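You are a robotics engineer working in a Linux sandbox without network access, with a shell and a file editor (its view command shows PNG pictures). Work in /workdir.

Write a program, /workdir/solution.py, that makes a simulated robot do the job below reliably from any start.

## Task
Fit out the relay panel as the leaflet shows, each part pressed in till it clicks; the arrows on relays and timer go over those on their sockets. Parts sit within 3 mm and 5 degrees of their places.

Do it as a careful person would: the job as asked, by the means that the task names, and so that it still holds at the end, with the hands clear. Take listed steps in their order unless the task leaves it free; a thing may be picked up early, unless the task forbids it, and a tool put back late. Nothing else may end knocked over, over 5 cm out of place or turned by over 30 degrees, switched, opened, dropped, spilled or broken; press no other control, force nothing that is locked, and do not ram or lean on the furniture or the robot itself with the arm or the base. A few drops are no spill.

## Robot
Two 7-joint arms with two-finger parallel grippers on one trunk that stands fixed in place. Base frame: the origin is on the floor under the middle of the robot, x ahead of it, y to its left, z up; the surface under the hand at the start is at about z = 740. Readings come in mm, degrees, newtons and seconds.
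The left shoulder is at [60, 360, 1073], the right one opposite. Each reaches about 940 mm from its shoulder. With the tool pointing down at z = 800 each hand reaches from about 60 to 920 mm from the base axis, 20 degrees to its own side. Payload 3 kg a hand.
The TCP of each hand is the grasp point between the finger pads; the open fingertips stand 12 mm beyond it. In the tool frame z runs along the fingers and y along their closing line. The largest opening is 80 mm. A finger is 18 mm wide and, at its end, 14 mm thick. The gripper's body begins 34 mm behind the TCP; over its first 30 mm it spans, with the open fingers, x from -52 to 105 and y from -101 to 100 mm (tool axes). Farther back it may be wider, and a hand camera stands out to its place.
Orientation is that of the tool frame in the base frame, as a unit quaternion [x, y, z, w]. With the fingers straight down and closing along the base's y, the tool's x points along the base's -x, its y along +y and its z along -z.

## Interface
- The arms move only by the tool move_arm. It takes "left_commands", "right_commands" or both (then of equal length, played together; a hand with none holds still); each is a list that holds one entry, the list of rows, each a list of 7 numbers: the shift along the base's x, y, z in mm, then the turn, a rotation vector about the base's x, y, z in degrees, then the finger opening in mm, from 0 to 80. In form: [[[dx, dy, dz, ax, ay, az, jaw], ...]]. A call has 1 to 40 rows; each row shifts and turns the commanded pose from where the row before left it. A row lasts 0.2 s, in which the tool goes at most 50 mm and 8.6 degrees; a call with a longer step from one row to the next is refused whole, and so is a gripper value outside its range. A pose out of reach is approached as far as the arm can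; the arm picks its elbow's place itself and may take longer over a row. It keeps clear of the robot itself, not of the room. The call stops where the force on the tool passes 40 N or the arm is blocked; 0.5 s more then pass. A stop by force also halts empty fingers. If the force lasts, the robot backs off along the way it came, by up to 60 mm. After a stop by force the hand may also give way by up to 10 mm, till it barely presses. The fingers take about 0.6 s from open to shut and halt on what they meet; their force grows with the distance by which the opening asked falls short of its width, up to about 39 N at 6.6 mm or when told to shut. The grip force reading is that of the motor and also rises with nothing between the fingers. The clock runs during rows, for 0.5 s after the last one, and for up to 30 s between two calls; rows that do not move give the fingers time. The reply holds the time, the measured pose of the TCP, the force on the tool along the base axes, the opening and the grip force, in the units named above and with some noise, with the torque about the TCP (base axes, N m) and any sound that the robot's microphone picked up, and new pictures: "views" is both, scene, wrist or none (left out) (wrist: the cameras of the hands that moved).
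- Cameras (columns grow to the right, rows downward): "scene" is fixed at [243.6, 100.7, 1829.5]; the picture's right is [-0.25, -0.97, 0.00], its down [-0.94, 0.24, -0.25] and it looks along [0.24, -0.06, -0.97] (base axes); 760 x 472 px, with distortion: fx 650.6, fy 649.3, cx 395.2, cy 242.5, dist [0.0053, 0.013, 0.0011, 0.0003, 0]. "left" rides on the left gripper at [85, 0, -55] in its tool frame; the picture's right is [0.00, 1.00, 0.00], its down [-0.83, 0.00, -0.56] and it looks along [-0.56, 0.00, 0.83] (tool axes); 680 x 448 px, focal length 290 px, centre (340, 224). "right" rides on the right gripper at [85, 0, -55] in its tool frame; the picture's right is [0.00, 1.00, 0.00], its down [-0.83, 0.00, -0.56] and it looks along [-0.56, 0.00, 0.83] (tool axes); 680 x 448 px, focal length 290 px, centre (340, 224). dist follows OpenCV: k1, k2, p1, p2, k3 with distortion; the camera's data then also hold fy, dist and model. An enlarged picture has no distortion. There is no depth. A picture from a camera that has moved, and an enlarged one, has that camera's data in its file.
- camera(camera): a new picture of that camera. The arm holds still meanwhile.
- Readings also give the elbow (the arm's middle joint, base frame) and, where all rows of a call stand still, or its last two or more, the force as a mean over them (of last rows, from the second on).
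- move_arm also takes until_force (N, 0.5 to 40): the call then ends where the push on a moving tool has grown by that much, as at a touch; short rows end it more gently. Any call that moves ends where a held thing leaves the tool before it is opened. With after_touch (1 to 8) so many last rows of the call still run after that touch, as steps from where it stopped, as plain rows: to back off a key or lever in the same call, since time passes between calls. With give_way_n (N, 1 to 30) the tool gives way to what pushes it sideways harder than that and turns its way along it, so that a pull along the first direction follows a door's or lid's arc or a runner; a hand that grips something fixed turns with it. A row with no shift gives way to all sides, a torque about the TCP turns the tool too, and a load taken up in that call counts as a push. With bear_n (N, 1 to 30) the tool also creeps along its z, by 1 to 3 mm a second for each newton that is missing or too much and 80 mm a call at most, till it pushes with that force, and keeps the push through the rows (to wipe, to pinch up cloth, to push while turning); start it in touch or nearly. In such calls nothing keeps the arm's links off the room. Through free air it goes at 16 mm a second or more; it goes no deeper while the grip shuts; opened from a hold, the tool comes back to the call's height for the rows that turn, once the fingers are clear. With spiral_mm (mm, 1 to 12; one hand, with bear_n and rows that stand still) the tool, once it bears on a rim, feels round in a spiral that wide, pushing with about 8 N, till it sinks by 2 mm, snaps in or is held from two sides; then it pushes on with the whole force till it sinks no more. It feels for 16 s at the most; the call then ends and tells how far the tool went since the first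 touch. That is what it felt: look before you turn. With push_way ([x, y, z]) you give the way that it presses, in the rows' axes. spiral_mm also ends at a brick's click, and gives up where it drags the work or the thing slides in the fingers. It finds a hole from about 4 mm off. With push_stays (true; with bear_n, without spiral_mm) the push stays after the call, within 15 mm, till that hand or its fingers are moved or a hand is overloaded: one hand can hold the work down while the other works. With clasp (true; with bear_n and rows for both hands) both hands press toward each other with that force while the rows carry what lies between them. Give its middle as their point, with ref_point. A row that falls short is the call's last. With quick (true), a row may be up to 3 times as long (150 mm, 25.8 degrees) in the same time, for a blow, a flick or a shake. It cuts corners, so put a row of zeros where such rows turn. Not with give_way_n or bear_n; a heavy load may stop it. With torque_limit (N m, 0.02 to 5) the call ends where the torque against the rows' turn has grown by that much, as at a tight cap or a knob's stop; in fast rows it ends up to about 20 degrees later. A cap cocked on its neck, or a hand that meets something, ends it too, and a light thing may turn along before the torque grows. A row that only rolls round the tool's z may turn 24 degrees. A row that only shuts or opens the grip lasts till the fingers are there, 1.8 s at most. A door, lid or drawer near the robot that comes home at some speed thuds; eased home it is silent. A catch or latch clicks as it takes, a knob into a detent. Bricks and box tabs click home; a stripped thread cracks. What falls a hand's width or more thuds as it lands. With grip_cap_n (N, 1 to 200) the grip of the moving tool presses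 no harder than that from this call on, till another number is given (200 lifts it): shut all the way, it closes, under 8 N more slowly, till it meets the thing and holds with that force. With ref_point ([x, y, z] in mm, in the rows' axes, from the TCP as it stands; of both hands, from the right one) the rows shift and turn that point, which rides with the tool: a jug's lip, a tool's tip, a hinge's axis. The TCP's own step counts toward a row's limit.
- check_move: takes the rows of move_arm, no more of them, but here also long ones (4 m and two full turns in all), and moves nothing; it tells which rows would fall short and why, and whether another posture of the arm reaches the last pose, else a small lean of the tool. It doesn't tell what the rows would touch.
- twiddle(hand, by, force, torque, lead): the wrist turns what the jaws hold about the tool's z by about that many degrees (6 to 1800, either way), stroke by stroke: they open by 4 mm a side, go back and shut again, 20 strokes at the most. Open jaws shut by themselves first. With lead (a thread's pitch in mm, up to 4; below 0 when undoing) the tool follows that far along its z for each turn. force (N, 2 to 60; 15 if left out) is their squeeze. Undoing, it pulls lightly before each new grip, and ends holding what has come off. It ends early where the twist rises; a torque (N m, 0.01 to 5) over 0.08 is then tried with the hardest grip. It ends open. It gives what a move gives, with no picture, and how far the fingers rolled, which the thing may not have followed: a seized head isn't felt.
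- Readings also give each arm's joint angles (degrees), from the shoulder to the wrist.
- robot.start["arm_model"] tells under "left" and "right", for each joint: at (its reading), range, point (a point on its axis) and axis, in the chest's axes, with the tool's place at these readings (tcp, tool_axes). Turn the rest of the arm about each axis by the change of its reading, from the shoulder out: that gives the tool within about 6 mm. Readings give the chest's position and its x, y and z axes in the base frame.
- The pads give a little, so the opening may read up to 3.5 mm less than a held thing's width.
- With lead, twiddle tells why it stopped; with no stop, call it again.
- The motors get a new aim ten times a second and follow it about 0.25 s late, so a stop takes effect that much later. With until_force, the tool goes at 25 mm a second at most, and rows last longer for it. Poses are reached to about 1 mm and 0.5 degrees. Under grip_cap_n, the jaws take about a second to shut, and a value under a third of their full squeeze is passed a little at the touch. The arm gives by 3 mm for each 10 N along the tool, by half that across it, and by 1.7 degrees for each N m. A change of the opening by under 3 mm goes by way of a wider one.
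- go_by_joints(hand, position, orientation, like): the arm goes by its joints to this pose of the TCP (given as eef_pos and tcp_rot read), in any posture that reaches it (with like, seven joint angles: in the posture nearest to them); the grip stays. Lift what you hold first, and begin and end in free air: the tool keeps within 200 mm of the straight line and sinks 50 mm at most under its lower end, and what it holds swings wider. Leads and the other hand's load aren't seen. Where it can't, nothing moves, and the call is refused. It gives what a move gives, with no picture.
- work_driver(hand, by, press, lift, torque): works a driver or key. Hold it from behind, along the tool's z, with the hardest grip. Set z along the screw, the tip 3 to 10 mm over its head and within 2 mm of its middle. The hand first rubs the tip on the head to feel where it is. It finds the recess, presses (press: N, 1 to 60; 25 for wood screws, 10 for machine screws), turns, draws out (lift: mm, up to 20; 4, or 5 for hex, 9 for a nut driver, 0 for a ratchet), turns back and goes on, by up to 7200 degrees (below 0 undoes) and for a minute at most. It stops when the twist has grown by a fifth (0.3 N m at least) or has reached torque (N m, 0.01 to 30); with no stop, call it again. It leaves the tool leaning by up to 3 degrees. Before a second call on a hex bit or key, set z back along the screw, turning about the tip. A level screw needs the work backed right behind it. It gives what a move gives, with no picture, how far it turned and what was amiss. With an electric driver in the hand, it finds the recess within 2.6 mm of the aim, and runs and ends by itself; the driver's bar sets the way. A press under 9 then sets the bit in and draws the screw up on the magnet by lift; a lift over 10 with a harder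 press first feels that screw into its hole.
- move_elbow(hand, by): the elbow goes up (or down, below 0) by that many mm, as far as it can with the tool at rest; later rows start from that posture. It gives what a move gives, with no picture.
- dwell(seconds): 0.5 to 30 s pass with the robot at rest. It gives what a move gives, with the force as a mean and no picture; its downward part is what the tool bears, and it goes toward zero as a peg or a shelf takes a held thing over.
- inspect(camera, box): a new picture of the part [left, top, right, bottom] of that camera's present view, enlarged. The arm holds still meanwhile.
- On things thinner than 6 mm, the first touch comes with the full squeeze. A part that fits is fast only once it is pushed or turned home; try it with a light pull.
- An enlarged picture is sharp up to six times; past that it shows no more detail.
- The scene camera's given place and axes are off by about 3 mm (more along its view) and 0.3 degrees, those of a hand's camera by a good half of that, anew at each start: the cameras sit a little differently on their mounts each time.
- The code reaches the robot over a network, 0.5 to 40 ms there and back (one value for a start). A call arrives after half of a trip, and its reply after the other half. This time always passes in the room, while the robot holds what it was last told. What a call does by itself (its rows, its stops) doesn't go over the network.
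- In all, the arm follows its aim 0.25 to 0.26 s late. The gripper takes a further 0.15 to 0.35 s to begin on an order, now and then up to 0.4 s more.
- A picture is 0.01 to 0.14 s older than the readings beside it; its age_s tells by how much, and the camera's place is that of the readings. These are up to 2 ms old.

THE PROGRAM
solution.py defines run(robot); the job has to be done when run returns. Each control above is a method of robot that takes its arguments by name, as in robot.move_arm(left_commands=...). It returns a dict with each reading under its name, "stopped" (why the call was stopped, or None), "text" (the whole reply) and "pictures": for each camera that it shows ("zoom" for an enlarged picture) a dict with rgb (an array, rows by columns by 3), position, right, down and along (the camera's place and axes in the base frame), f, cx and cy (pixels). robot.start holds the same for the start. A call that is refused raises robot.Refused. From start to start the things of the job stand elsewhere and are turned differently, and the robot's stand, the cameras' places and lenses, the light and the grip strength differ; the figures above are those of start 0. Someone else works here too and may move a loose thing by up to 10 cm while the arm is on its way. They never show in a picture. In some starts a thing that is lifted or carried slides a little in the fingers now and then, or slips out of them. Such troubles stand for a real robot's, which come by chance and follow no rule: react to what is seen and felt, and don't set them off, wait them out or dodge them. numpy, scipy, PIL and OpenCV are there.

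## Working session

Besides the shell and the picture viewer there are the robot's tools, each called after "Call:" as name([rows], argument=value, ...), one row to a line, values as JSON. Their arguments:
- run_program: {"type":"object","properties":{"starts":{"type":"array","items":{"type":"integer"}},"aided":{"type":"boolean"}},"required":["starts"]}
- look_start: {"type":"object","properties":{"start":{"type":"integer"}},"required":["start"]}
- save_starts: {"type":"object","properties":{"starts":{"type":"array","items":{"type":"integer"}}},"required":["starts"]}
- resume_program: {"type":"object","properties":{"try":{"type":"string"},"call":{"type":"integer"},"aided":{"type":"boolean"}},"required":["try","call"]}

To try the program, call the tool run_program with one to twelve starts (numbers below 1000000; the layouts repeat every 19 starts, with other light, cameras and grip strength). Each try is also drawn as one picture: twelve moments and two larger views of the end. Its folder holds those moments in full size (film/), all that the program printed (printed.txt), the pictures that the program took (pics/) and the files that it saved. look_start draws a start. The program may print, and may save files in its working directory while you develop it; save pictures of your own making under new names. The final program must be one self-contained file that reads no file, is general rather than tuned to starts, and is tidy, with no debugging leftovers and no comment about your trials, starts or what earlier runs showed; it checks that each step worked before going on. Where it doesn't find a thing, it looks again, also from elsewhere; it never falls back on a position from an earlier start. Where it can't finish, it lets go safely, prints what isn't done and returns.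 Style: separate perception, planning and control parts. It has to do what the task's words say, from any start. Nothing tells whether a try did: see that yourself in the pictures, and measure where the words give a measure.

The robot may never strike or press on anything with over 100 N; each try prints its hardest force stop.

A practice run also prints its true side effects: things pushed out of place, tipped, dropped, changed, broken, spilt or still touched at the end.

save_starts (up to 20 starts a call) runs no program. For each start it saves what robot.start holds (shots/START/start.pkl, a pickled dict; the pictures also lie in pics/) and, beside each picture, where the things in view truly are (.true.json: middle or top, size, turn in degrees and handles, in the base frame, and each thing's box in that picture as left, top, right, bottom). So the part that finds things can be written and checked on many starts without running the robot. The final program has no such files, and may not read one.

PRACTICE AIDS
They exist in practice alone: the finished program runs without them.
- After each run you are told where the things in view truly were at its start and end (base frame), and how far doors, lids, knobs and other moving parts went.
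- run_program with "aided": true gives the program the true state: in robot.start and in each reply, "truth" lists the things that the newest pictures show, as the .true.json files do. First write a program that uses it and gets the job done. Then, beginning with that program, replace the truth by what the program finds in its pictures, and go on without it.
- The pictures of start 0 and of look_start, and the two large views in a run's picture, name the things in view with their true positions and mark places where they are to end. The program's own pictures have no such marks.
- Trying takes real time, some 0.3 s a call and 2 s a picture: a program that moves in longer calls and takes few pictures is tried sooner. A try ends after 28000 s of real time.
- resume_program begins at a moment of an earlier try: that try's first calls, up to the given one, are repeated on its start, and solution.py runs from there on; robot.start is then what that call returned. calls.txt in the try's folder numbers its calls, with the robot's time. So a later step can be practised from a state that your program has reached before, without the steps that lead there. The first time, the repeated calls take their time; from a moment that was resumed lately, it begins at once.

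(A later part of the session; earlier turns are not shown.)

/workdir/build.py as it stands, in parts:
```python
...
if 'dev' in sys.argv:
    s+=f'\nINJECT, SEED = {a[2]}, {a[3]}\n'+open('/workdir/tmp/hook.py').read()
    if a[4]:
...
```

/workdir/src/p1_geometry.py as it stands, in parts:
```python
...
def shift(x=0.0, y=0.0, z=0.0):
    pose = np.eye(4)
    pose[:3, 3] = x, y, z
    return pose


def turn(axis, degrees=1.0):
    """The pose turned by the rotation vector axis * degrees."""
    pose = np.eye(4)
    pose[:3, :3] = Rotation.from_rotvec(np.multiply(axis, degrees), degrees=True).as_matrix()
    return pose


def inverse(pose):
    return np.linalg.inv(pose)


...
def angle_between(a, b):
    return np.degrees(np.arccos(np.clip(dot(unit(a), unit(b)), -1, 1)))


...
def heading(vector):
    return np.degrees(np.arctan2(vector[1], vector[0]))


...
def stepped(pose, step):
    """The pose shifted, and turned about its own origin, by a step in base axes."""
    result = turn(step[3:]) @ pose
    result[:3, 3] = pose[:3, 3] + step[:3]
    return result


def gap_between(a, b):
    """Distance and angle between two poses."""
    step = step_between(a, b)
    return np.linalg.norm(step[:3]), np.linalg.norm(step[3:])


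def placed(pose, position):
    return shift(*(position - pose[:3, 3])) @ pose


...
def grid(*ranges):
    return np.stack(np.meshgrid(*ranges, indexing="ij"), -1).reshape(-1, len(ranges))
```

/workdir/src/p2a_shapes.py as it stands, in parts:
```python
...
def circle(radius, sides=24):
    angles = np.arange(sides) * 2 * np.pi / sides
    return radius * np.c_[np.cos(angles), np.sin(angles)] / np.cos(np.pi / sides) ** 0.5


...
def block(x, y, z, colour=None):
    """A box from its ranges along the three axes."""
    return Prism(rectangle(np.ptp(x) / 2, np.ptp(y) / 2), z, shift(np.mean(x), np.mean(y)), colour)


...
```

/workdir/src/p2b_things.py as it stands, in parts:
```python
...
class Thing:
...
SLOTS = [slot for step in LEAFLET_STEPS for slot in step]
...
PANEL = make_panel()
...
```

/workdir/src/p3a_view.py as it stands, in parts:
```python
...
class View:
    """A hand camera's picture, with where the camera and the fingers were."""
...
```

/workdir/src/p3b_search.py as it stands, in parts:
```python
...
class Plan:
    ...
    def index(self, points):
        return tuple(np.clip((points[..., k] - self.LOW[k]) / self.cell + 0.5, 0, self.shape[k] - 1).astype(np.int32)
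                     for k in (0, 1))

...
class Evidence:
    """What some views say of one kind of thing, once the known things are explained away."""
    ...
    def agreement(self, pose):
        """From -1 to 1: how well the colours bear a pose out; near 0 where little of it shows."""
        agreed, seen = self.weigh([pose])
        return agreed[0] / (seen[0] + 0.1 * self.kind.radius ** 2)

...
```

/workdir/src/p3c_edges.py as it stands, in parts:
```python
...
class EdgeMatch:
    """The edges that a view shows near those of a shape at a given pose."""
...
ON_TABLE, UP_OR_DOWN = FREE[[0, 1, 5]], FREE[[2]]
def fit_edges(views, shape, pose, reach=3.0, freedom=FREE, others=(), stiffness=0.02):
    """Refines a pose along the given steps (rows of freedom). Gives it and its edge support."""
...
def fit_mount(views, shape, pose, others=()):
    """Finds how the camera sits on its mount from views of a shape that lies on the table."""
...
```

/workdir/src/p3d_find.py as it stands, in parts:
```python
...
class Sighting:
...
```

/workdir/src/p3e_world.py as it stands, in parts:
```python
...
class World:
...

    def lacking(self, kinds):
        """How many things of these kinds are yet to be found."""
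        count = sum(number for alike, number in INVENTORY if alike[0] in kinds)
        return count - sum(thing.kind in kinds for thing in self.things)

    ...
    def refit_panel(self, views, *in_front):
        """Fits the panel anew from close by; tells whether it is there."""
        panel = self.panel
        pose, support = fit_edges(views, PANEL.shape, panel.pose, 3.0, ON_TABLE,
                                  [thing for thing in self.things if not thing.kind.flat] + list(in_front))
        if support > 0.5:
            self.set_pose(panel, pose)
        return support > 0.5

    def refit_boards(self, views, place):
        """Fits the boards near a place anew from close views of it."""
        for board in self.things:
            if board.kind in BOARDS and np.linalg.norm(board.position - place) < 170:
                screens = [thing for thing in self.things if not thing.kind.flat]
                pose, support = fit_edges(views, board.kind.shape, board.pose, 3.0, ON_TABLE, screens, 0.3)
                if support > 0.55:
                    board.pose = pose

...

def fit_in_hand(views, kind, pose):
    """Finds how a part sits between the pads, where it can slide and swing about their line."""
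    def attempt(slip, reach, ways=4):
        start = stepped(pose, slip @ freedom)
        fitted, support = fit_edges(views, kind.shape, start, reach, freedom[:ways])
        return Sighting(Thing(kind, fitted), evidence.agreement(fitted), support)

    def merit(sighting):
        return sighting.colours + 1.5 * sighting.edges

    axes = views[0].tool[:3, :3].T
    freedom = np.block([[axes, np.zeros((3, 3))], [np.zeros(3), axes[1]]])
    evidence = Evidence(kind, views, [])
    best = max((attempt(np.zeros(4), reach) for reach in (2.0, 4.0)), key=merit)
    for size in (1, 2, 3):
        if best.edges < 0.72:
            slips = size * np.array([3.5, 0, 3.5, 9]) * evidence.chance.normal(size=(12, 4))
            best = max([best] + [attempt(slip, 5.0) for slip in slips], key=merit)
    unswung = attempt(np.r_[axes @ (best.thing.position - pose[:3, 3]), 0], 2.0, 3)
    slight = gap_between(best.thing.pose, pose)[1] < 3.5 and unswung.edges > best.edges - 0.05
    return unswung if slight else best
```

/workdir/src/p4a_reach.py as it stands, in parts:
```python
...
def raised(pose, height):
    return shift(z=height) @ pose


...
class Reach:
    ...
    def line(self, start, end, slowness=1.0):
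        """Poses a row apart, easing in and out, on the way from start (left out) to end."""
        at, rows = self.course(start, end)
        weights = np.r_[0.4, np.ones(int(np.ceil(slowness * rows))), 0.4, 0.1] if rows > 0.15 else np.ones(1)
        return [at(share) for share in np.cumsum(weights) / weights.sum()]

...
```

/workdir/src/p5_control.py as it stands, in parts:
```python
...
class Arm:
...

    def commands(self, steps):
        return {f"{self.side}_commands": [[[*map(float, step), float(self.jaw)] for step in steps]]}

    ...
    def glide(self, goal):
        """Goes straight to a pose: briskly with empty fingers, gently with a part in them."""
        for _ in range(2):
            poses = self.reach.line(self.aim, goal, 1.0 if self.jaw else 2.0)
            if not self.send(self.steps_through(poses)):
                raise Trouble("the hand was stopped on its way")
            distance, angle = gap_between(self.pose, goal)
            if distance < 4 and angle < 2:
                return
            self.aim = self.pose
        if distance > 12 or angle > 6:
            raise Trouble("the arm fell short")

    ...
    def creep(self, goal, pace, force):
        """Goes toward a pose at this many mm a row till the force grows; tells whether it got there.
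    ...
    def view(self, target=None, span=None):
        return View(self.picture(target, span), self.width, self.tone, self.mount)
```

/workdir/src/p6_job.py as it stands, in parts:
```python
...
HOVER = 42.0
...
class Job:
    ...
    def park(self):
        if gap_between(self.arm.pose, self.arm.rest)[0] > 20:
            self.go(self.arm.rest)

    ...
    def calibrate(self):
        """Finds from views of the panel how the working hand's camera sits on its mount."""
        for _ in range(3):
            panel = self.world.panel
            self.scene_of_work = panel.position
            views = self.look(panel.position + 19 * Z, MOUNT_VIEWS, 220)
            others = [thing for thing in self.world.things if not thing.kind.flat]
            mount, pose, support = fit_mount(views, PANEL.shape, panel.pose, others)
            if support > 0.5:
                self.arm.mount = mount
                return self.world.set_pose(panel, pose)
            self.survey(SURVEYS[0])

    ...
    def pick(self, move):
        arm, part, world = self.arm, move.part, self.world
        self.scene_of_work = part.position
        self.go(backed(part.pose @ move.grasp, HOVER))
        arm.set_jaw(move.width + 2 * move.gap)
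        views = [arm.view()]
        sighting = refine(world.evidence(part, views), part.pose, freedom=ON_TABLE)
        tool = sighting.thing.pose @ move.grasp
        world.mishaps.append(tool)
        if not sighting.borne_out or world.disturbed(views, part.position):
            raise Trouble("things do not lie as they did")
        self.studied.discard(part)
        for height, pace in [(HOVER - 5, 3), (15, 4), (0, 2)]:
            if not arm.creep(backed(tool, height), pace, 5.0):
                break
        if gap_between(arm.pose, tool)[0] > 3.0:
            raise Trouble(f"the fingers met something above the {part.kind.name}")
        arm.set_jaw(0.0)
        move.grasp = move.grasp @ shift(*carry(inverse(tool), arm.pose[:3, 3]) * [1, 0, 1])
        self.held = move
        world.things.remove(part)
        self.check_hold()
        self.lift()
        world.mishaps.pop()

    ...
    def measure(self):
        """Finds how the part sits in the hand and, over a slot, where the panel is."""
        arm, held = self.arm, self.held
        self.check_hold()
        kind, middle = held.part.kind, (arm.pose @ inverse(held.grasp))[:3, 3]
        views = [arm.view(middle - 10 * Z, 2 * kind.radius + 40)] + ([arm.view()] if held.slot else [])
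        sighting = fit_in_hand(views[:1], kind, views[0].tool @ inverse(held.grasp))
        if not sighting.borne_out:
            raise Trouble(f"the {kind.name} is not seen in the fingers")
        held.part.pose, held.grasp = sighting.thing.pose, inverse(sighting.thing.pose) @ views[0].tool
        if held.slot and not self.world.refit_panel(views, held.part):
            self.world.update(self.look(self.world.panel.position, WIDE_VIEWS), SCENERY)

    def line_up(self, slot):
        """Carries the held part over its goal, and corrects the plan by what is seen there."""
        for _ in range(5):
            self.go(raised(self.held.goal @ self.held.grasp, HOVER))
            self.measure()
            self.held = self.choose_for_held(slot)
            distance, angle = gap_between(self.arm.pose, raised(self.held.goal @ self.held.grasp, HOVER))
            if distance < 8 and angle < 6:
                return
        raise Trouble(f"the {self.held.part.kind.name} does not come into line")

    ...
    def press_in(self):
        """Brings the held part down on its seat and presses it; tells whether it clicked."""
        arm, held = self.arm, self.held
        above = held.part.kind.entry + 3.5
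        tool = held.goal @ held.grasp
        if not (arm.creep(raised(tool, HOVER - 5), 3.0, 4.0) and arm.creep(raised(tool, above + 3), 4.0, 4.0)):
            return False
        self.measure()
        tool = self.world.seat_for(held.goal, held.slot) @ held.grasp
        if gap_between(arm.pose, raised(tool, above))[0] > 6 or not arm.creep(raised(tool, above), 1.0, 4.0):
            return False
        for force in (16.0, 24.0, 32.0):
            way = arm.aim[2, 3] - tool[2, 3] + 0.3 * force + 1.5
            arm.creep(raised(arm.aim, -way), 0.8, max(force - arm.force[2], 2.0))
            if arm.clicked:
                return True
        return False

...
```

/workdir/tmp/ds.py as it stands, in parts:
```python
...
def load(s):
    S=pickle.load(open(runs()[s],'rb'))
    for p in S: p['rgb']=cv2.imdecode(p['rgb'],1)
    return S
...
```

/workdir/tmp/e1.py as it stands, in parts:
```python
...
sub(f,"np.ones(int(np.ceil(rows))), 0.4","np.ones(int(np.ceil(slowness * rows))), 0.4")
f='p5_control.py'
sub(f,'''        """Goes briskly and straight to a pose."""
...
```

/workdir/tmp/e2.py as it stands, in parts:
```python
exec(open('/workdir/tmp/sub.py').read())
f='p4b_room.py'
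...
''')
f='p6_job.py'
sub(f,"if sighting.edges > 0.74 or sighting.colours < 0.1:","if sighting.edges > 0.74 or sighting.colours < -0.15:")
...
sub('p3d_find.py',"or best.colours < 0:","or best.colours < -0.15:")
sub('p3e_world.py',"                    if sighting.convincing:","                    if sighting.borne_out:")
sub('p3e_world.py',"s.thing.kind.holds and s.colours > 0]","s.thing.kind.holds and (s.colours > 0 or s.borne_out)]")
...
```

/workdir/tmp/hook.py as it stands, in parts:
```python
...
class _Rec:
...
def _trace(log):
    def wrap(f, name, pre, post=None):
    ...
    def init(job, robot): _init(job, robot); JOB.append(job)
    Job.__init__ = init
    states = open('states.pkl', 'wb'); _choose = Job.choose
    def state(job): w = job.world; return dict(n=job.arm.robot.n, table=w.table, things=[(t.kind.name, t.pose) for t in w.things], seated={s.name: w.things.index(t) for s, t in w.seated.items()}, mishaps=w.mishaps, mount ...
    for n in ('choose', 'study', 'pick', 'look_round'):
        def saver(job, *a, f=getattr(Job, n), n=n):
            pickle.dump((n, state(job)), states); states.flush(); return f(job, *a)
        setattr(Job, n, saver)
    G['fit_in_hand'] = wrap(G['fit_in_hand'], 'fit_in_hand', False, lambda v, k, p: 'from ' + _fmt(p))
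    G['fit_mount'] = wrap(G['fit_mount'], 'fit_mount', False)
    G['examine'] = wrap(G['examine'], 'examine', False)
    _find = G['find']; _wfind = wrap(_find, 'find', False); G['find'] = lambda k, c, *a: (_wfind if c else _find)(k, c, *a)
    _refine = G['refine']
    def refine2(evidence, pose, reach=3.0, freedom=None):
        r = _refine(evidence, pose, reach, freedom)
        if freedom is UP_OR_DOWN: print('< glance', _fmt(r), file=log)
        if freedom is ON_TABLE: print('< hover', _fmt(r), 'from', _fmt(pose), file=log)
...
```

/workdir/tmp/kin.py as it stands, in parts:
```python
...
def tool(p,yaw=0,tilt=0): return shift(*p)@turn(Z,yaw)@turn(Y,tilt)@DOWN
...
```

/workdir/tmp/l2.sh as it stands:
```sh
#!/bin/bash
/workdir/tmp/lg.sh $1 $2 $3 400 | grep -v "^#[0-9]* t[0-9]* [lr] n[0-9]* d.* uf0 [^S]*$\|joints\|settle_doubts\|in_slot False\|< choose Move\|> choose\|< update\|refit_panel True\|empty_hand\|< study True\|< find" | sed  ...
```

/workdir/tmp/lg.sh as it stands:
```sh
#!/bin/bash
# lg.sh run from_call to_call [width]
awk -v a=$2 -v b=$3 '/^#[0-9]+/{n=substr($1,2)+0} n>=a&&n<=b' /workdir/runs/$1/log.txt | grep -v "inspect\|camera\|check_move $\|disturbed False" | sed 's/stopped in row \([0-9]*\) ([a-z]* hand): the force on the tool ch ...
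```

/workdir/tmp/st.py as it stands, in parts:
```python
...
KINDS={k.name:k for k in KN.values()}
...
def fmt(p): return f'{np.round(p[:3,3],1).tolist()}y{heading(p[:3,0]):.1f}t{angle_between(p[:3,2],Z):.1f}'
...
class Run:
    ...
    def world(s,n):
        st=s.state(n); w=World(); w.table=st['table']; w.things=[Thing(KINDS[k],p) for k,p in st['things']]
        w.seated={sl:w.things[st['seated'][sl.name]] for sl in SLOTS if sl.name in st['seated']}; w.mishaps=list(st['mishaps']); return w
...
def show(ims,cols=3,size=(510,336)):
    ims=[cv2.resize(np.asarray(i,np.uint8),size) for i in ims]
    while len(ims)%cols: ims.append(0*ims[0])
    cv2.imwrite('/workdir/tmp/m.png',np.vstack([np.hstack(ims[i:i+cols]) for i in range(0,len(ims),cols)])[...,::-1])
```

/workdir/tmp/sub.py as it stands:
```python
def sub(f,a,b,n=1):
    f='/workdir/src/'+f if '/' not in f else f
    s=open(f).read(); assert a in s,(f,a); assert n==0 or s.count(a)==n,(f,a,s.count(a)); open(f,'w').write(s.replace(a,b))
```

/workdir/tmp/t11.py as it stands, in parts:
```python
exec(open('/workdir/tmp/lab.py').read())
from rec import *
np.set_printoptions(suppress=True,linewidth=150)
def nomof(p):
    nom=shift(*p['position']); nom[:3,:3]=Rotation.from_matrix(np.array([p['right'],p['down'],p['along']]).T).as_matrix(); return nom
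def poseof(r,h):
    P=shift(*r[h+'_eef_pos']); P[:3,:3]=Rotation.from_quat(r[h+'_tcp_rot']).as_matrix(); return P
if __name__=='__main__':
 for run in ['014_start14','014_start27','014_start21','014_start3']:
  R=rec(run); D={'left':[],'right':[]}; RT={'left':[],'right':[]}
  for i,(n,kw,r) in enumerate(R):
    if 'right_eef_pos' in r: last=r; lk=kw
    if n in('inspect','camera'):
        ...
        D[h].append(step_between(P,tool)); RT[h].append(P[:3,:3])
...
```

```bash
cd /workdir; cat > tmp/a3.py <<'E'
exec(open('/workdir/tmp/st.py').read())
import time,sys
cv2.setNumThreads(1)
D=pickle.load(open('/workdir/tmp/inhand.pkl','rb'))
def mkview(o):
    p=dict(o['pic']); p['rgb']=cv2.imdecode(p['rgb'],1); p['position']=p['position']+o['offset']
    v=View(p,o['width'],o['tone'],o['mount']); v.rgb=p['rgb']; return v
def others(o):
    T=[Thing(KINDS[k],p) for k,p in o['things']]
    return T
def held_out(o):
    # the state was saved before the pick: drop the part that is in the hand
    T=others(o); same=[t for t in T if t.kind.name==o['kind']]
    panel=[t for t in T if t.kind is PANEL][0]
    seated=lambda t:any(s.kind is t.kind and np.linalg.norm((panel.pose@s.seat)[:3,3]-t.position)<3 for s in SLOTS)
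    return [t for t in T if t.kind.name!=o['kind'] or seated(t)]
def start(o): return shift(*o['p0'])@turn(Z,o['yaw0'])
def err(o,pose):
    t=o['truth']; d=pose[:3,3]-t['centre']
    if o['kind']=='fuse': tl=abs(90-angle_between(pose[:3,0],Z)); tt=tl if t['tilt']>15 or True else t['tilt']; return d,0.0 if t['tilt']>3 else tl-t['tilt']
    return d,angle_between(pose[:3,2],Z)-t['tilt']
def get(run,n): return [o for o in D if o['run']==run and o['n']==n][0]
if __name__=='__main__' and len(sys.argv)==1:
  ims=[]
  for run,n in [('022_start76',345),('019_start41',102),('021_start50',157),('022_start70',192),('019_start49',655),('019_start47',522),('021_start57',1139),('021_start57',1206),('019_start42',950)]:
    o=get(run,n); v=mkview(o); kind=KINDS[o['kind']]; ev=Evidence(kind,[v],[])
    axes=v.tool[:3,:3].T; freedom=np.block([[axes,np.zeros((3,3))],[np.zeros(3),axes[1]]])
    tp=shift(*o['truth']['centre'])@turn(Z,o['yaw0'])
    pose,e=fit_edges([v],kind.shape,tp,2.0,freedom)
    print(run,n,o['kind'],'truth-start fit',fmt(pose),'c%.2f e%.2f'%(ev.agreement(pose),e),'| was c',o['c'],'e',o['e'],o['truth']['centre'],o['truth']['tilt'])
    im=v.rgb.copy(); m=EdgeMatch(v,kind.shape,pose,1)
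    for p in m.pixels: cv2.circle(im,tuple(np.rint(p).astype(int)),1,(0,255,255),-1)
    ims.append(im)
  show(ims)
E
OMP_NUM_THREADS=1 python3 tmp/a3.py
```

```text
022_start76 345 relay truth-start fit [524.8, -9.7, 820.9]y-89.7t2.0 c0.59 e0.94 | was c 0.38 e 0.78 [525.0, -10.0, 821.0] 1
019_start41 102 fuse truth-start fit [601.7, 36.1, 810.9]y-89.5t0.4 c0.33 e0.95 | was c 0.07 e 0.81 [602.0, 36.0, 811.0] 1
021_start50 157 fuse truth-start fit [506.0, 181.5, 810.0]y-87.7t2.4 c0.65 e0.93 | was c 0.12 e 0.78 [506.0, 181.0, 810.0] 45
022_start70 192 fuse truth-start fit [519.6, -24.0, 811.4]y-169.1t1.1 c-0.11 e0.91 | was c 0.04 e 0.73 [520.0, -24.0, 811.0] 1
019_start49 655 timer truth-start fit [609.8, -153.2, 827.6]y-87.6t1.3 c0.73 e0.94 | was c 0.61 e 0.79 [609.0, -153.0, 828.0] 0
019_start47 522 green plug truth-start fit [643.6, -76.6, 784.6]y-99.0t0.1 c-0.01 e0.69 | was c 0.22 e 0.79 [644.0, -76.0, 785.0] 0
021_start57 1139 orange plug truth-start fit [460.3, -70.9, 784.8]y-89.2t0.0 c0.04 e0.68 | was c 0.56 e 0.63 [460.0, -71.0, 785.0] 0
021_start57 1206 orange plug truth-start fit [460.4, -69.8, 784.9]y-89.4t0.6 c0.07 e0.67 | was c 0.23 e 0.72 [461.0, -70.0, 785.0] 0
019_start42 950 orange plug truth-start fit [512.7, -180.1, 784.6]y-85.2t0.7 c0.10 e0.69 | was c 0.39 e 0.66 [513.0, -180.0, 785.0] 0
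```

View /workdir/tmp/m.png

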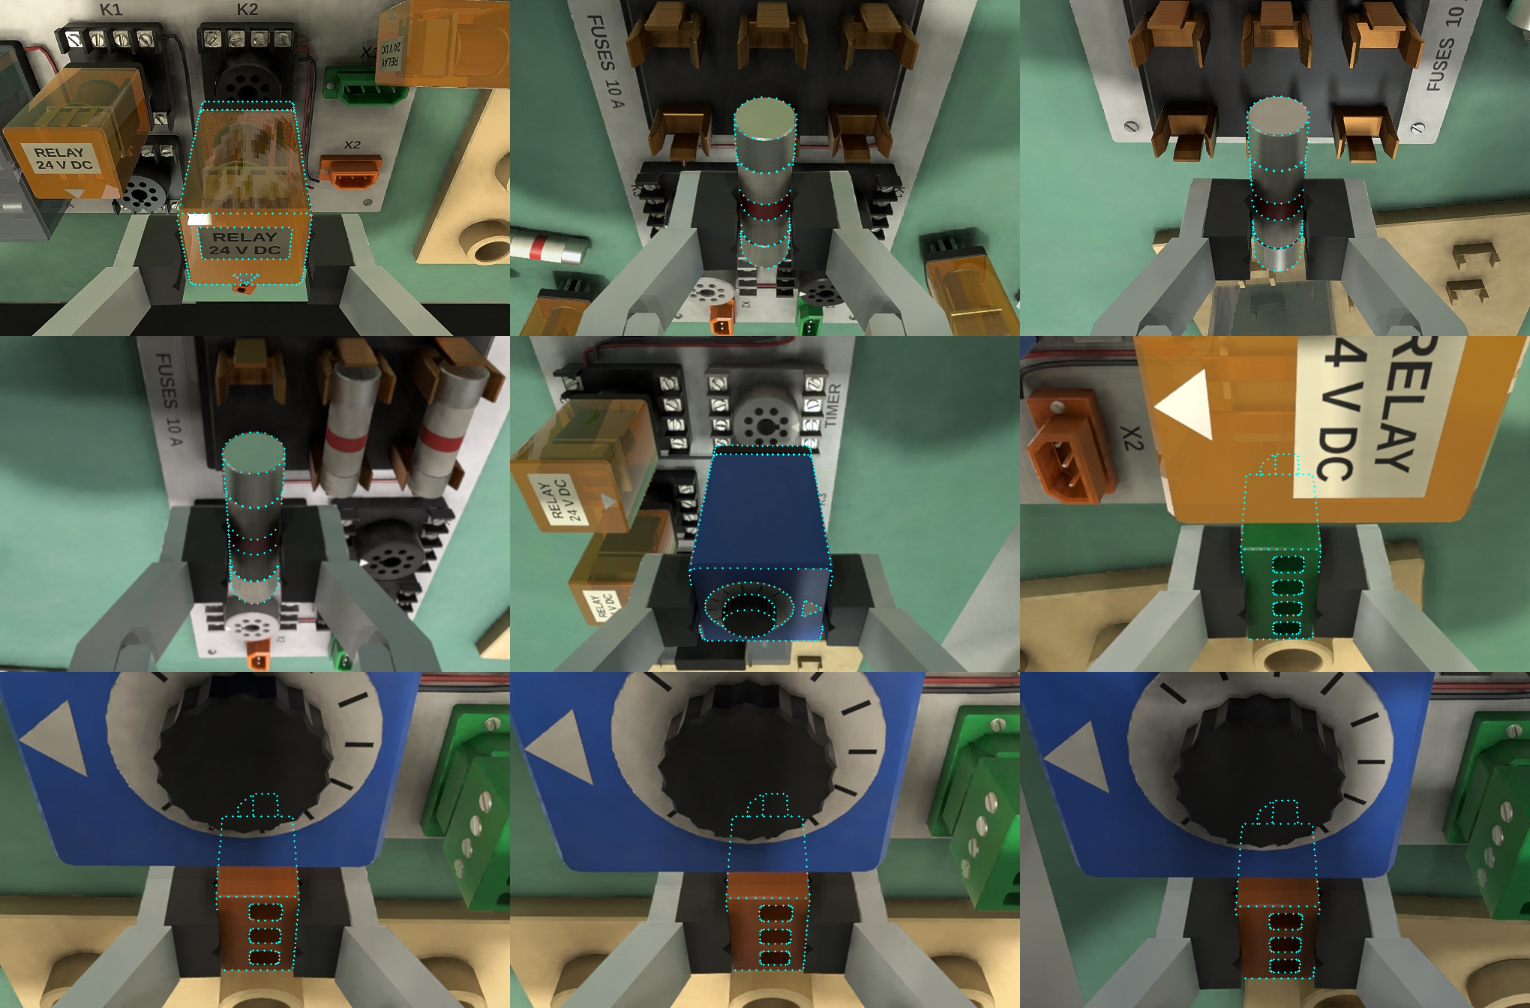

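```bash
cd /workdir; cp -r src tmp/src_bak3; cat > tmp/a4.py <<'E'
import sys
ARG=sys.argv[1:]; sys.argv=['x','y']
exec(open('/workdir/tmp/a3.py').read())
old=fit_in_hand
def new(views, kind, pose, others, cw=0.5, prior=0.003):
    def attempt(slip, reach, ways=4):
        start = stepped(pose, slip @ freedom)
        fitted, support = fit_edges(views, kind.shape, start, reach, freedom[:ways], others)
        return Sighting(Thing(kind, fitted), evidence.agreement(fitted), support)
    def merit(sighting):
        distance, angle = gap_between(sighting.thing.pose, pose)
        return cw*sighting.colours + 1.5 * sighting.edges - prior*(distance+angle)
    axes = views[0].tool[:3, :3].T
    freedom = np.block([[axes, np.zeros((3, 3))], [np.zeros(3), axes[1]]])
    evidence = Evidence(kind, views, others)
    best = max((attempt(np.r_[axes @ -Z * sunk, 0], 3.0) for sunk in (0,3,6,9,12)), key=merit)
    for size,enough in ((1,0.88), (1.5,0.82), (2,0.78), (3,0.72)):
        if best.edges < enough:
            slips = size * np.array([3.5, 0, 3.5, 9]) * evidence.chance.normal(size=(12, 4)) + np.r_[axes @ -Z * 4, 0]
            best = max([best] + [attempt(slip, 4.0) for slip in slips], key=merit)
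    unswung = attempt(np.r_[axes @ (best.thing.position - pose[:3, 3]), 0], 2.0, 3)
    slight = gap_between(best.thing.pose, pose)[1] < 3.5 and unswung.edges > best.edges - 0.05
    return unswung if slight else best
S=[o for o in D if o['tilt0']<1 and (o['truth']['tilt']<2 or o['kind']=='fuse' and np.linalg.norm(o['p']-o['truth']['centre'])<2 and o['tilt']<1)]
S=S[int(ARG[0])::int(ARG[1])]; rng=np.random.default_rng(0)
res={}
for o in S:
    v=mkview(o); kind=KINDS[o['kind']]; T=[t for t in held_out(o) if not t.kind.flat]; ax=v.tool[:3,:3].T
    for mode in ('asis','slid','swung'):
        st=start(o); 
        if mode!='asis':
            st=placed(st,o['p'] if np.linalg.norm(o['p']-o['truth']['centre'])<1.5 else np.array(o['truth']['centre']))
            d=Z*rng.uniform(2,12)+rng.normal(size=3)*1.5; d-=ax[1]*(d@ax[1]); st=stepped(st,np.r_[d,0,0,0])
            if mode=='swung':
                tcp=v.tool[:3,3]; st=shift(*tcp)@turn(ax[1],rng.normal()*10)@shift(*-tcp)@st
        for name,f in (('old',lambda:old([v],kind,st)),('new',lambda:new([v],kind,st,T))):
            if name=='old' and len(ARG)>2: continue
            t=time.time(); s=f(); d,dt=err(o,s.thing.pose)
            if o['kind']=='fuse': dt=abs(90-angle_between(s.thing.pose[:3,0],Z))
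            bad=np.linalg.norm(d)>2.6 or abs(dt)>3.5
            res.setdefault((mode,name),[]).append((bad,time.time()-t,not s.borne_out))
            if bad and name=='new' or not s.borne_out and name=='new': print(o['run'],o['n'],o['kind'],mode,d.round(1),round(dt,1),'c%.2f e%.2f'%(s.colours,s.edges),flush=True)
for k,v in res.items(): print(k,len(v),'bad',sum(x[0] for x in v),'rejected',sum(x[2] for x in v),'time',np.mean([x[1] for x in v]).round(2))
E
export OMP_NUM_THREADS=1; (timeout 560 python3 tmp/a4.py 0 6 > tmp/o1.txt 2>&1 &  timeout 560 python3 tmp/a4.py 1 6 > tmp/o2.txt 2>&1; wait); cat tmp/o1.txt tmp/o2.txt
```

```text
019_start40 232 fuse swung [-0.3 -6.4  4.5] 8.0 c0.31 e0.77
019_start42 651 green plug swung [-0.4  1.4 -0.7] 5.1 c-0.06 e0.99
019_start44 488 relay swung [ 0.7 -0.2  0.6] 5.3 c0.61 e0.90
019_start45 377 relay swung [-0.4  0.3  0.1] 8.1 c0.80 e0.85
019_start46 508 green plug swung [ 0.2 -2.6  2. ] 1.6 c0.81 e0.91
019_start47 145 fuse swung [-0.9 -6.5  3.6] 1.2 c0.10 e0.81
019_start49 655 timer swung [ 0.8 -5.2  2. ] 3.5 c0.77 e0.82
021_start54 183 fuse swung [-0.5  3.4  8.8] 16.9 c0.05 e0.82
021_start57 653 relay asis [-1.5 -3.4 -1.5] 8.1 c0.26 e0.76
021_start57 653 relay swung [ 2.8  4.1 -1.2] 11.4 c0.20 e0.76
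021_start57 896 timer asis [ 0.9 10.3 18.8] 5.4 c0.13 e0.57
021_start57 896 timer slid [-1.6 -0.  -2.2] 0.0 c0.74 e0.84
021_start59 181 fuse swung [0.1 6.9 4.3] 3.5 c0.33 e0.88
022_start70 495 green plug swung [ 1.4 -1.3 -0.9] 4.6 c-0.28 e0.99
022_start75 556 relay swung [0.6 0.9 0.4] 5.6 c0.65 e0.92
022_start76 575 relay swung [-0.3  1.5  1.3] 7.9 c0.78 e0.87
022_start85 157 fuse swung [0.4 3.8 5.1] 36.4 c0.22 e0.85
('asis', 'old') 121 bad 4 rejected 1 time 0.07
('asis', 'new') 121 bad 2 rejected 1 time 0.2
('slid', 'old') 121 bad 61 rejected 0 time 0.14
('slid', 'new') 121 bad 1 rejected 0 time 0.19
('swung', 'old') 121 bad 62 rejected 0 time 0.18
('swung', 'new') 121 bad 14 rejected 0 time 0.29
019_start38 481 relay swung [-0.6 -1.3  0.1] 7.4 c0.88 e0.90
019_start40 148 fuse swung [ -1.3 -12.5   6.4] 24.1 c0.38 e0.79
019_start41 417 relay swung [0.4 0.4 0.4] 6.0 c0.59 e0.84
019_start43 215 fuse swung [-0.6  2.7  4.3] 41.1 c0.01 e0.79
019_start44 314 relay swung [ 0.6 -0.1  0.5] 5.0 c0.59 e0.92
019_start45 211 fuse swung [0.1 3.4 2.1] 2.0 c0.23 e0.94
019_start47 150 fuse swung [1.  8.4 5.8] 23.2 c0.07 e0.86
019_start49 667 timer swung [ 0.5 -0.3  0.3] 5.9 c0.85 e0.79
021_start54 188 fuse swung [-1.   6.1  5.5] 26.4 c0.16 e0.86
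021_start57 1206 orange plug swung [-0.3 -5.8 -3.3] 3.2 c0.47 e0.90
021_start59 186 fuse swung [1.  7.2 5.1] 3.5 c0.25 e0.92
021_start59 645 relay swung [3.  4.6 0.6] 10.6 c0.63 e0.90
021_start61 1018 orange plug swung [ 1.5 -2.   0.7] 8.9 c0.90 e0.97
022_start76 580 relay swung [0.3 0.8 1.1] 8.0 c0.79 e0.88
022_start77 334 fuse swung [-1.2  0.4  2. ] 32.0 c0.15 e0.75
022_start85 191 fuse swung [0.3 3.8 5. ] 37.7 c0.11 e0.79
('asis', 'old') 121 bad 1 rejected 0 time 0.06
('asis', 'new') 121 bad 0 rejected 0 time 0.18
('slid', 'old') 121 bad 56 rejected 0 time 0.15
('slid', 'new') 121 bad 0 rejected 0 time 0.18
('swung', 'old') 121 bad 58 rejected 0 time 0.17
('swung', 'new') 121 bad 16 rejected 0 time 0.29
```

```bash
cd /workdir; python3 - <<'E'
s=open('tmp/a4.py').read()
a=s.index('def new('); b=s.index('S=[o for o in D')
s=s[:a]+'''def new(views, kind, pose, others, cw=0.5, prior=0.002):
    def attempt(start, reach, ways=4):
        fitted, support = fit_edges(views, kind.shape, start, reach, freedom[:ways], others)
        return Sighting(Thing(kind, fitted), evidence.agreement(fitted), support)
    def merit(sighting):
        return cw*sighting.colours + 1.5 * sighting.edges - prior*sum(gap_between(sighting.thing.pose, pose))
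    tool = views[0].tool
    axes = tool[:3, :3].T
    freedom = np.block([[axes, np.zeros((3, 3))], [np.zeros(3), axes[1]]])
    evidence = Evidence(kind, views, others)
    starts = [shift(z=-sunk) @ tool @ turn(Y, swing) @ inverse(tool) @ pose for sunk, swing in grid(range(0, 13, 3), (0, -8, 8, -18, 18))]
    best = max((attempt(start, 3.0) for start in starts), key=merit)
    for size, enough in ((1, 0.95), (1, 0.88), (2, 0.85), (2, 0.8), (3, 0.72)):
        if best.edges < enough:
            slips = size * np.array([2.5, 0, 2.5, 6]) * evidence.chance.normal(size=(10, 4))
            best = max([best] + [attempt(stepped(best.thing.pose, slip @ freedom), 3.0) for slip in slips], key=merit)
    unswung = attempt(placed(pose, best.thing.position), 2.0, 3)
    slight = gap_between(best.thing.pose, pose)[1] < 3.5 and unswung.edges > best.edges - 0.05
    return unswung if slight else best
'''+s[b:]
open('tmp/a4.py','w').write(s)
E
export OMP_NUM_THREADS=1; (timeout 570 python3 tmp/a4.py 0 6 n > tmp/o1.txt 2>&1 &  timeout 570 python3 tmp/a4.py 1 6 n > tmp/o2.txt 2>&1; wait); cat tmp/o1.txt tmp/o2.txt
```

```text
019_start40 232 fuse swung [-0.4 -5.7  4.8] 8.2 c0.32 e0.77
019_start42 651 green plug asis [ 0.9 -0.8 -0.6] 6.4 c0.04 e0.98
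019_start42 651 green plug swung [ 0.7 -0.6 -0.2] 5.2 c0.03 e0.98
019_start46 508 green plug swung [ 0.2 -2.6  2. ] 1.6 c0.81 e0.91
021_start57 653 relay asis [-1.8 -3.7 -1.6] 8.9 c0.32 e0.76
021_start57 653 relay slid [-2.6 -5.5  0. ] 13.1 c0.37 e0.76
021_start57 653 relay swung [-2.6 -5.5  0.1] 13.1 c0.37 e0.76
021_start57 896 timer asis [-1.6 -0.  -2.2] 0.0 c0.74 e0.84
021_start57 896 timer slid [-1.6 -0.  -2.2] 0.0 c0.74 e0.84
('asis', 'new') 121 bad 3 rejected 0 time 0.91
('slid', 'new') 121 bad 2 rejected 0 time 0.91
('swung', 'new') 121 bad 4 rejected 0 time 0.9
019_start38 481 relay swung [-0.6 -1.3  0.1] 7.4 c0.88 e0.90
019_start43 215 fuse swung [-0.7 -0.2  6. ] 2.2 c0.07 e0.79
019_start45 211 fuse swung [0.1 3.4 2.1] 2.0 c0.23 e0.94
021_start50 1008 relay swung [-2.6 -1.3  0.3] 5.4 c0.57 e0.96
021_start57 1206 orange plug swung [-0.3 -5.8 -3.3] 3.2 c0.47 e0.90
021_start61 1018 orange plug swung [ 1.5 -2.   0.7] 8.9 c0.90 e0.97
022_start76 580 relay swung [0.2 0.2 0.5] 4.9 c0.80 e0.92
022_start85 191 fuse swung [1.4 5.9 5.6] 32.0 c0.15 e0.78
('asis', 'new') 121 bad 0 rejected 0 time 0.89
('slid', 'new') 121 bad 0 rejected 0 time 0.88
('swung', 'new') 121 bad 8 rejected 0 time 0.89
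```

```bash
cd /workdir; cat > tmp/a5.py <<'E'
import sys
sys.argv=['x','y']
exec(open('/workdir/tmp/a3.py').read())
ims=[]
for run,n in [('021_start57',653),('019_start42',651),('021_start57',896)]:
    o=get(run,n); v=mkview(o); kind=KINDS[o['kind']]; T=[t for t in held_out(o) if not t.kind.flat]; ev=Evidence(kind,[v],T)
    axes=v.tool[:3,:3].T; freedom=np.block([[axes,np.zeros((3,3))],[np.zeros(3),axes[1]]])
    tp=shift(*o['truth']['centre'])@turn(Z,o['yaw0'])
    pose,e=fit_edges([v],kind.shape,tp,2.0,freedom,T)
    print(run,n,o['kind'],'truth-start fit',fmt(pose),'c%.2f e%.2f'%(ev.agreement(pose),e),'| was c',o['c'],'e',o['e'],o['p'],o['truth']['centre'],o['truth']['tilt'],o['truth']['yaw'],o['yaw0'])
    im=v.rgb.copy(); m=EdgeMatch(v,kind.shape,pose,1,T)
    for p in m.pixels: cv2.circle(im,tuple(np.rint(p).astype(int)),1,(0,255,255),-1)
    ims.append(im)
show(ims)
E
OMP_NUM_THREADS=1 python3 tmp/a5.py; sh tmp/l2.sh 021_start57 880 900
```

```text
021_start57 653 relay truth-start fit [673.9, 296.3, 814.1]y-120.1t1.0 c0.03 e0.77 | was c 0.1 e 0.79 [673.6 295.8 813.9] [673.0, 296.0, 816.0] 0 150.0 -120.1
019_start42 651 green plug truth-start fit [700.1, -126.6, 796.3]y120.2t0.2 c-0.05 e0.99 | was c -0.05 e 1.02 [ 700.2 -126.6  796.3] [700.0, -127.0, 797.0] 0 120.0 120.2
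021_start57 896 timer truth-start fit [453.4, -9.7, 788.4]y-89.4t1.0 c0.79 e0.87 | was c -0.03 e 0.63 [457.2  21.4 845.6] [455.0, -10.0, 790.0] 0 -89.0 -89.4
< examine S(timer@[479.2, -271.3, 782.9]y-69.3t0.0 c0.77 e0.91) 
> pick Move(timer@[479.2, -271.3, 782.9]y-69.3t0.0 left grasp[0.0, 0.0, 19.5] lean0.0 w34.0 gap8.0  rel8.0 -> [455.6, -10.1, 789.3]y-89.4t0.0 timer c0.0)
< hover S(timer@[478.9, -271.5, 782.9]y-68.6t0.0 c0.77 e0.86)
#888 t1701 l n2 d[-0.2, -0.3, -5.0] uf5 -> [479.1, -271.3, 839.7] F[0.1, 0.7, -1.2] w49.9 
#889 t1702 l n6 d[-0.0, -0.1, -22.1] uf5 -> [479.1, -271.6, 817.1] F[0.9, 0.3, -0.1] w49.9 
#890 t1705 l n8 d[-0.0, 0.0, -14.9] uf5 -> [479.2, -270.7, 802.4] F[0.4, 0.4, 0.6] w49.9 
#892 t1708 l n8 d[0.0, 0.0, 22.0] uf20 -> [478.6, -271.1, 824.4] F[0.3, -1.0, -1.5] w33.8 
#895 t1715 l n3 d[0.0, 0.0, -14.4] uf6 -> [456.2, -9.5, 851.1] F[-0.1, 0.2, -0.9] w34.0 
< fit_in_hand S(timer@[457.2, 21.4, 845.6]y-89.4t16.3 c-0.03 e0.63)
PRINT timer: the timer is not seen in the fingers
PRINT The timer is out of the fingers.
#899 t1720 l n4 d[0.0, 0.0, 19.0] uf10 -> [456.7, -10.3, 869.8] F[0.1, -1.5, 0.3] w0.0 
> look_round [456.1, -9.4, 851.0]
```

View /workdir/tmp/m.png

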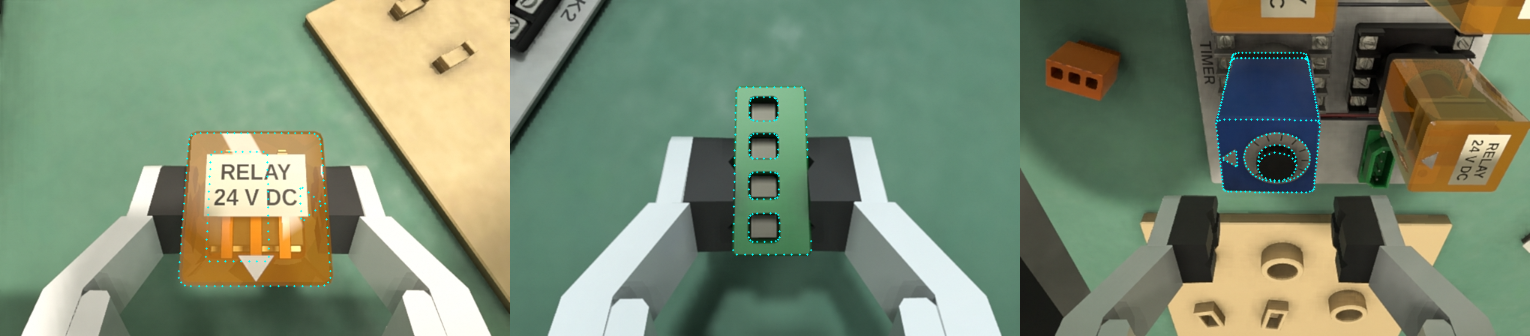

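```bash
cd /workdir; cat tmp/sub.py; python3 - <<'E'
exec(open('/workdir/tmp/sub.py').read())
s=open('src/p3e_world.py').read()
a=s.index('def fit_in_hand(')
s=s[:a]+'''def fit_in_hand(view, kind, pose, others):
    """Finds how a part sits between the pads, where it can slide and swing about their line."""
    def attempt(start, reach=3.0, ways=4):
        fitted, support = fit_edges([view], kind.shape, start, reach, freedom[:ways], others)
        return Sighting(Thing(kind, fitted), evidence.agreement(fitted), support)

    def merit(sighting):
        surprise = min(sum(gap_between(sighting.thing.pose, pose)) / 400, 0.15)
        return 0.5 * sighting.colours + 1.5 * sighting.edges - surprise

    def best_of(starts, *earlier):
        return max([*earlier, *map(attempt, starts)], key=merit)

    axes, evidence = view.tool[:3, :3].T, Evidence(kind, [view], others)
    freedom = np.block([[axes, np.zeros((3, 3))], [np.zeros(3), axes[1]]])
    best = best_of(shift(z=-sunk) @ view.tool @ turn(Y, swing) @ inverse(view.tool) @ pose
                   for sunk, swing in grid(range(0, 13, 3), (0, -8, 8, -18, 18)))
    best = best_of([best.thing.pose @ lookalike for lookalike in kind.lookalikes[1:]], best)
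    for size, enough in [(1, 0.95), (1, 0.88), (2, 0.85), (2, 0.8), (3, 0.72)]:
        if best.edges < enough:
            slips = size * np.array([2.5, 0, 2.5, 6]) * evidence.chance.normal(size=(10, 4))
            best = best_of([stepped(best.thing.pose, slip @ freedom) for slip in slips], best)
    unswung = attempt(placed(pose, best.thing.position), 2.0, 3)
    slight = gap_between(best.thing.pose, pose)[1] < 3.5
    return unswung if merit(unswung) > merit(best) - (0.07 if slight else 0.02) else best
'''
open('src/p3e_world.py','w').write(s)
sub('p6_job.py','''        sighting = fit_in_hand(views[:1], kind, views[0].tool @ inverse(held.grasp))
''','''        sighting = fit_in_hand(views[0], kind, views[0].tool @ inverse(held.grasp), self.world.screens())
''')
sub('p3e_world.py','''    def lacking(self, kinds):''','''    def screens(self):
        """The things that can hide others."""
        return [thing for thing in self.things if not thing.kind.flat]

    def lacking(self, kinds):''')
sub('p3e_world.py','''        pose, support = fit_edges(views, PANEL.shape, panel.pose, 3.0, ON_TABLE,
                                  [thing for thing in self.things if not thing.kind.flat] + list(in_front))
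''','''        pose, support = fit_edges(views, PANEL.shape, panel.pose, 3.0, ON_TABLE, [*self.screens(), *in_front])
''')
sub('p3e_world.py','''                screens = [thing for thing in self.things if not thing.kind.flat]
                pose, support = fit_edges(views, board.kind.shape, board.pose, 3.0, ON_TABLE, screens, 0.3)
''','''                pose, support = fit_edges(views, board.kind.shape, board.pose, 3.0, ON_TABLE, self.screens(), 0.3)
''')
sub('p6_job.py','''            others = [thing for thing in self.world.things if not thing.kind.flat]
            mount, pose, support = fit_mount(views, PANEL.shape, panel.pose, others)
''','''            mount, pose, support = fit_mount(views, PANEL.shape, panel.pose, self.world.screens())
''')
sub('p6_job.py','''            distance, angle = gap_between(self.arm.pose, raised(self.held.goal @ self.held.grasp, HOVER))
            if distance < 8 and angle < 6:
                return
''','''            if self.arm.near(raised(self.held.goal @ self.held.grasp, HOVER), 8, 6):
                return
''')
sub('p6_job.py','''        if gap_between(arm.pose, raised(tool, above))[0] > 6 or not arm.creep(raised(tool, above), 1.0, 4.0):
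''','''        if not (arm.near(raised(tool, above), 6, 6) and arm.creep(raised(tool, above), 1.0, 4.0)):
''')
sub('p5_control.py','''    def commands(self, steps):''','''    def near(self, goal, distance, angle=180):
        return np.all(np.less(gap_between(self.pose, goal), (distance, angle)))

    def commands(self, steps):''')
sub('p5_control.py','''            distance, angle = gap_between(self.pose, goal)
            if distance < 4 and angle < 2:
                return
            self.aim = self.pose
        if distance > 12 or angle > 6:
''','''            if self.near(goal, 4, 2):
                return
            self.aim = self.pose
        if not self.near(goal, 12, 6):
''')
sub('p6_job.py','''        if gap_between(self.arm.pose, self.arm.rest)[0] > 20:''','''        if not self.arm.near(self.arm.rest, 20):''')
sub('p6_job.py','''        if gap_between(arm.pose, tool)[0] > 3.0:''','''        if not arm.near(tool, 3):''')
s=open('tmp/hook.py').read().replace("lambda v, k, p: 'from '","lambda v, k, p, o: 'from '"); open('tmp/hook.py','w').write(s)
s=open('tmp/a4.py').read()
a=s.index('def new('); b=s.index('S=[o for o in D')
s=s[:a]+'def new(views,kind,pose,others): return fit_in_hand(views[0],kind,pose,others)\n'+s[b:]
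s=s.replace("bad=np.linalg.norm(d)>2.6 or abs(dt)>3.5","dy=wrap(heading(s.thing.pose[:3,0])-o['truth']['yaw']); dy=wrap(2*dy)/2 if 'fuse' in o['kind'] else dy; bad=np.linalg.norm(d)>2.6 or abs(dt)>3.5 or abs(dy)>4 and o['kind']!='fuse'").replace("round(dt,1),","round(dt,1),round(dy),")
open('tmp/a4.py','w').write(s)
E
export OMP_NUM_THREADS=1; (timeout 570 python3 tmp/a4.py 0 6 n > tmp/o1.txt 2>&1 &  timeout 570 python3 tmp/a4.py 2 6 n > tmp/o2.txt 2>&1; wait); cat tmp/o1.txt tmp/o2.txt
```

```text
def sub(f,a,b,n=1):
    f='/workdir/src/'+f if '/' not in f else f
    s=open(f).read(); assert a in s,(f,a); assert n==0 or s.count(a)==n,(f,a,s.count(a)); open(f,'w').write(s.replace(a,b))
019_start40 232 fuse swung [-0.4 -5.7  4.8] 8.2 0 c0.32 e0.77
019_start42 651 green plug swung [-0.4  1.4 -0.7] 5.1 0 c-0.06 e0.99
019_start46 508 green plug swung [ 0.2 -2.6  2. ] 1.6 0 c0.81 e0.91
021_start51 459 relay asis [ 0.7 -0.8 -0.9] -1.0 -90 c0.90 e0.93
021_start51 459 relay slid [ 0.7 -0.8 -0.9] -1.0 -90 c0.90 e0.93
021_start51 459 relay swung [ 0.8 -1.1 -0.7] -0.4 -90 c0.90 e0.94
021_start57 896 timer asis [ 4.  32.4 45.5] 167.7 0 c0.03 e0.78
021_start59 511 relay asis [ 0.2 -1.1 -0.6] 0.0 -90 c0.85 e0.94
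021_start59 511 relay slid [ 0.2 -1.1 -0.6] 0.0 -90 c0.85 e0.94
021_start59 511 relay swung [-0.  -1.5 -0.1] 2.8 -90 c0.85 e0.94
('asis', 'new') 121 bad 3 rejected 0 time 1.04
('slid', 'new') 121 bad 2 rejected 0 time 1.04
('swung', 'new') 121 bad 5 rejected 0 time 1.05
019_start39 106 fuse swung [-5.   0.3  4. ] 3.6 0 c-0.05 e0.85
019_start39 295 fuse swung [-3.8  0.4  2.4] 2.6 0 c-0.13 e0.86
019_start43 220 fuse swung [0.1 7.2 8.7] 42.3 0 c0.29 e0.81
019_start45 99 fuse swung [-0.8 -2.4 -0.7] 3.5 1 c0.39 e0.87
019_start45 216 fuse swung [0.  4.  2.8] 2.0 0 c0.32 e0.95
019_start45 455 relay swung [ 2.7  0.3 -4.1] 38.1 0 c0.69 e0.86
019_start49 491 relay asis [ 0.4 -0.3 -0.3] 0.0 90 c0.81 e0.93
019_start49 491 relay slid [ 0.4 -0.3 -0.3] 0.0 90 c0.81 e0.93
019_start49 491 relay swung [ 0.8 -0.1  0.3] 3.3 90 c0.84 e0.93
021_start50 1098 relay swung [-1.7  1.   0.1] 5.4 0 c0.63 e0.95
021_start58 637 relay asis [ 0.2  0.2 -1.3] 0.0 90 c0.78 e0.92
021_start58 637 relay slid [ 0.2  0.2 -1.3] 0.0 90 c0.78 e0.92
021_start58 637 relay swung [-0.2 -1.   0.2] 7.8 90 c0.83 e0.89
022_start80 398 timer swung [-0.2  1.3  0.7] 3.9 0 c0.90 e0.94
022_start85 196 fuse swung [1.1 7.9 6. ] 25.8 0 c0.05 e0.86
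('asis', 'new') 120 bad 2 rejected 0 time 1.08
('slid', 'new') 120 bad 2 rejected 0 time 1.06
('swung', 'new') 120 bad 11 rejected 0 time 1.07
```

```bash
cd /workdir; cat > tmp/a5.py <<'E'
import sys
sys.argv=['x','y']
exec(open('/workdir/tmp/a3.py').read())
ims=[]
for run,n in [('021_start51',459),('021_start59',511),('019_start49',491),('021_start58',637),('021_start57',653),('021_start57',896)]:
    o=get(run,n); v=mkview(o); kind=KINDS[o['kind']]; T=[t for t in held_out(o) if not t.kind.flat]
    s=fit_in_hand(v,kind,start(o),T); pose=s.thing.pose
    print(run,n,fs(s),'| was c',o['c'],'e',o['e'],o['p'],o['truth']['centre'],o['truth']['tilt'],o['truth']['yaw'],o['yaw0'])
    im=v.rgb.copy(); m=EdgeMatch(v,kind.shape,pose,1,T)
    for p in m.pixels: cv2.circle(im,tuple(np.rint(p).astype(int)),1,(0,255,255),-1)
    ims.append(im)
show(ims)
E
OMP_NUM_THREADS=1 python3 tmp/a5.py; sh tmp/l2.sh 019_start49 455 530 | grep -v "^#"
```

```text
021_start51 459 relay@[607.7, 314.2, 823.1]y-150.1t0.0 c0.90 e0.93 | was c 0.9 e 0.97 [607.7 314.2 823.1] [607.0, 315.0, 824.0] 1 -60.0 -150.1
021_start59 511 relay@[644.2, 421.9, 823.4]y-119.8t0.0 c0.85 e0.94 | was c 0.85 e 0.97 [644.2 422.  823.4] [644.0, 423.0, 824.0] 0 -30.0 -119.8
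019_start49 491 relay@[582.4, -565.3, 814.7]y29.8t0.0 c0.81 e0.93 | was c 0.88 e 0.96 [ 582.4 -565.3  814.7] [582.0, -565.0, 815.0] 0 -60.0 29.8
021_start58 637 relay@[727.2, 172.2, 814.7]y-120.1t0.0 c0.78 e0.92 | was c 0.74 e 0.95 [727.  171.4 815.4] [727.0, 172.0, 816.0] 0 150.0 -120.1
021_start57 653 relay@[673.6, 296.4, 815.5]y149.9t1.3 c0.49 e0.96 | was c 0.1 e 0.79 [673.6 295.8 813.9] [673.0, 296.0, 816.0] 0 150.0 -120.1
021_start57 896 timer@[459.0, 22.4, 835.5]y-89.4t167.7 c0.03 e0.78 | was c -0.03 e 0.63 [457.2  21.4 845.6] [455.0, -10.0, 790.0] 0 -89.0 -89.4
< glance S(relay@[676.7, -151.0, 785.2]y-87.4t0.0 c0.75 e0.84)
< in_slot True [676.7, -151.0, 785.2]y-87.4t0.0 seat [676.7, -151.0, 787.0]y-87.4t0.0
PRINT relay K2: home
> fill relay K3
> study relay@[486.1, -273.1, 744.9]y81.8t93.5
< examine S(relay@[487.5, -259.6, 757.0]y128.0t90.0 c0.78 e0.91) 
> pick Move(relay@[487.5, -259.6, 757.0]y128.0t90.0 right grasp[-2.8, 0.0, 20.3] lean45.0 w34.0 gap8.0 sk0 rel8.0 -> [582.0, -567.0, 771.4]y30.0t0.0 None c17.0)
< hover S(relay@[487.3, -259.5, 757.0]y-52.1t90.0 c0.58 e0.92)
< fit_in_hand S(relay@[582.4, -565.3, 814.7]y29.8t0.0 c0.88 e0.96)
< choose_for_held Move(relay@[582.4, -565.3, 814.7]y29.8t0.0 right grasp[-4.2, 0.1, 21.0] lean45.0 w34.0 gap0.0 sk0 rel8.0 -> [582.0, -567.0, 771.4]y30.0t0.0 None c1.8) 
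> put_down
> let_go
> study relay@[582.6, -567.1, 770.8]y29.9t0.0
< examine S(relay@[581.5, -567.8, 770.8]y-60.1t0.0 c0.73 e0.89) 
> pick Move(relay@[581.5, -567.8, 770.8]y-60.1t0.0 right grasp[0.0, 0.0, 21.5] lean0.0 w34.0 gap8.0 sk0 rel8.0 -> [605.9, -90.1, 787.0]y-87.4t0.0 relay K3 c0.0)
< hover S(relay@[581.4, -567.8, 770.8]y-60.1t0.0 c0.67 e0.86)
PRINT relay K3: the hand was stopped on its way
> look_round [594.2, -360.3, 864.9]
```

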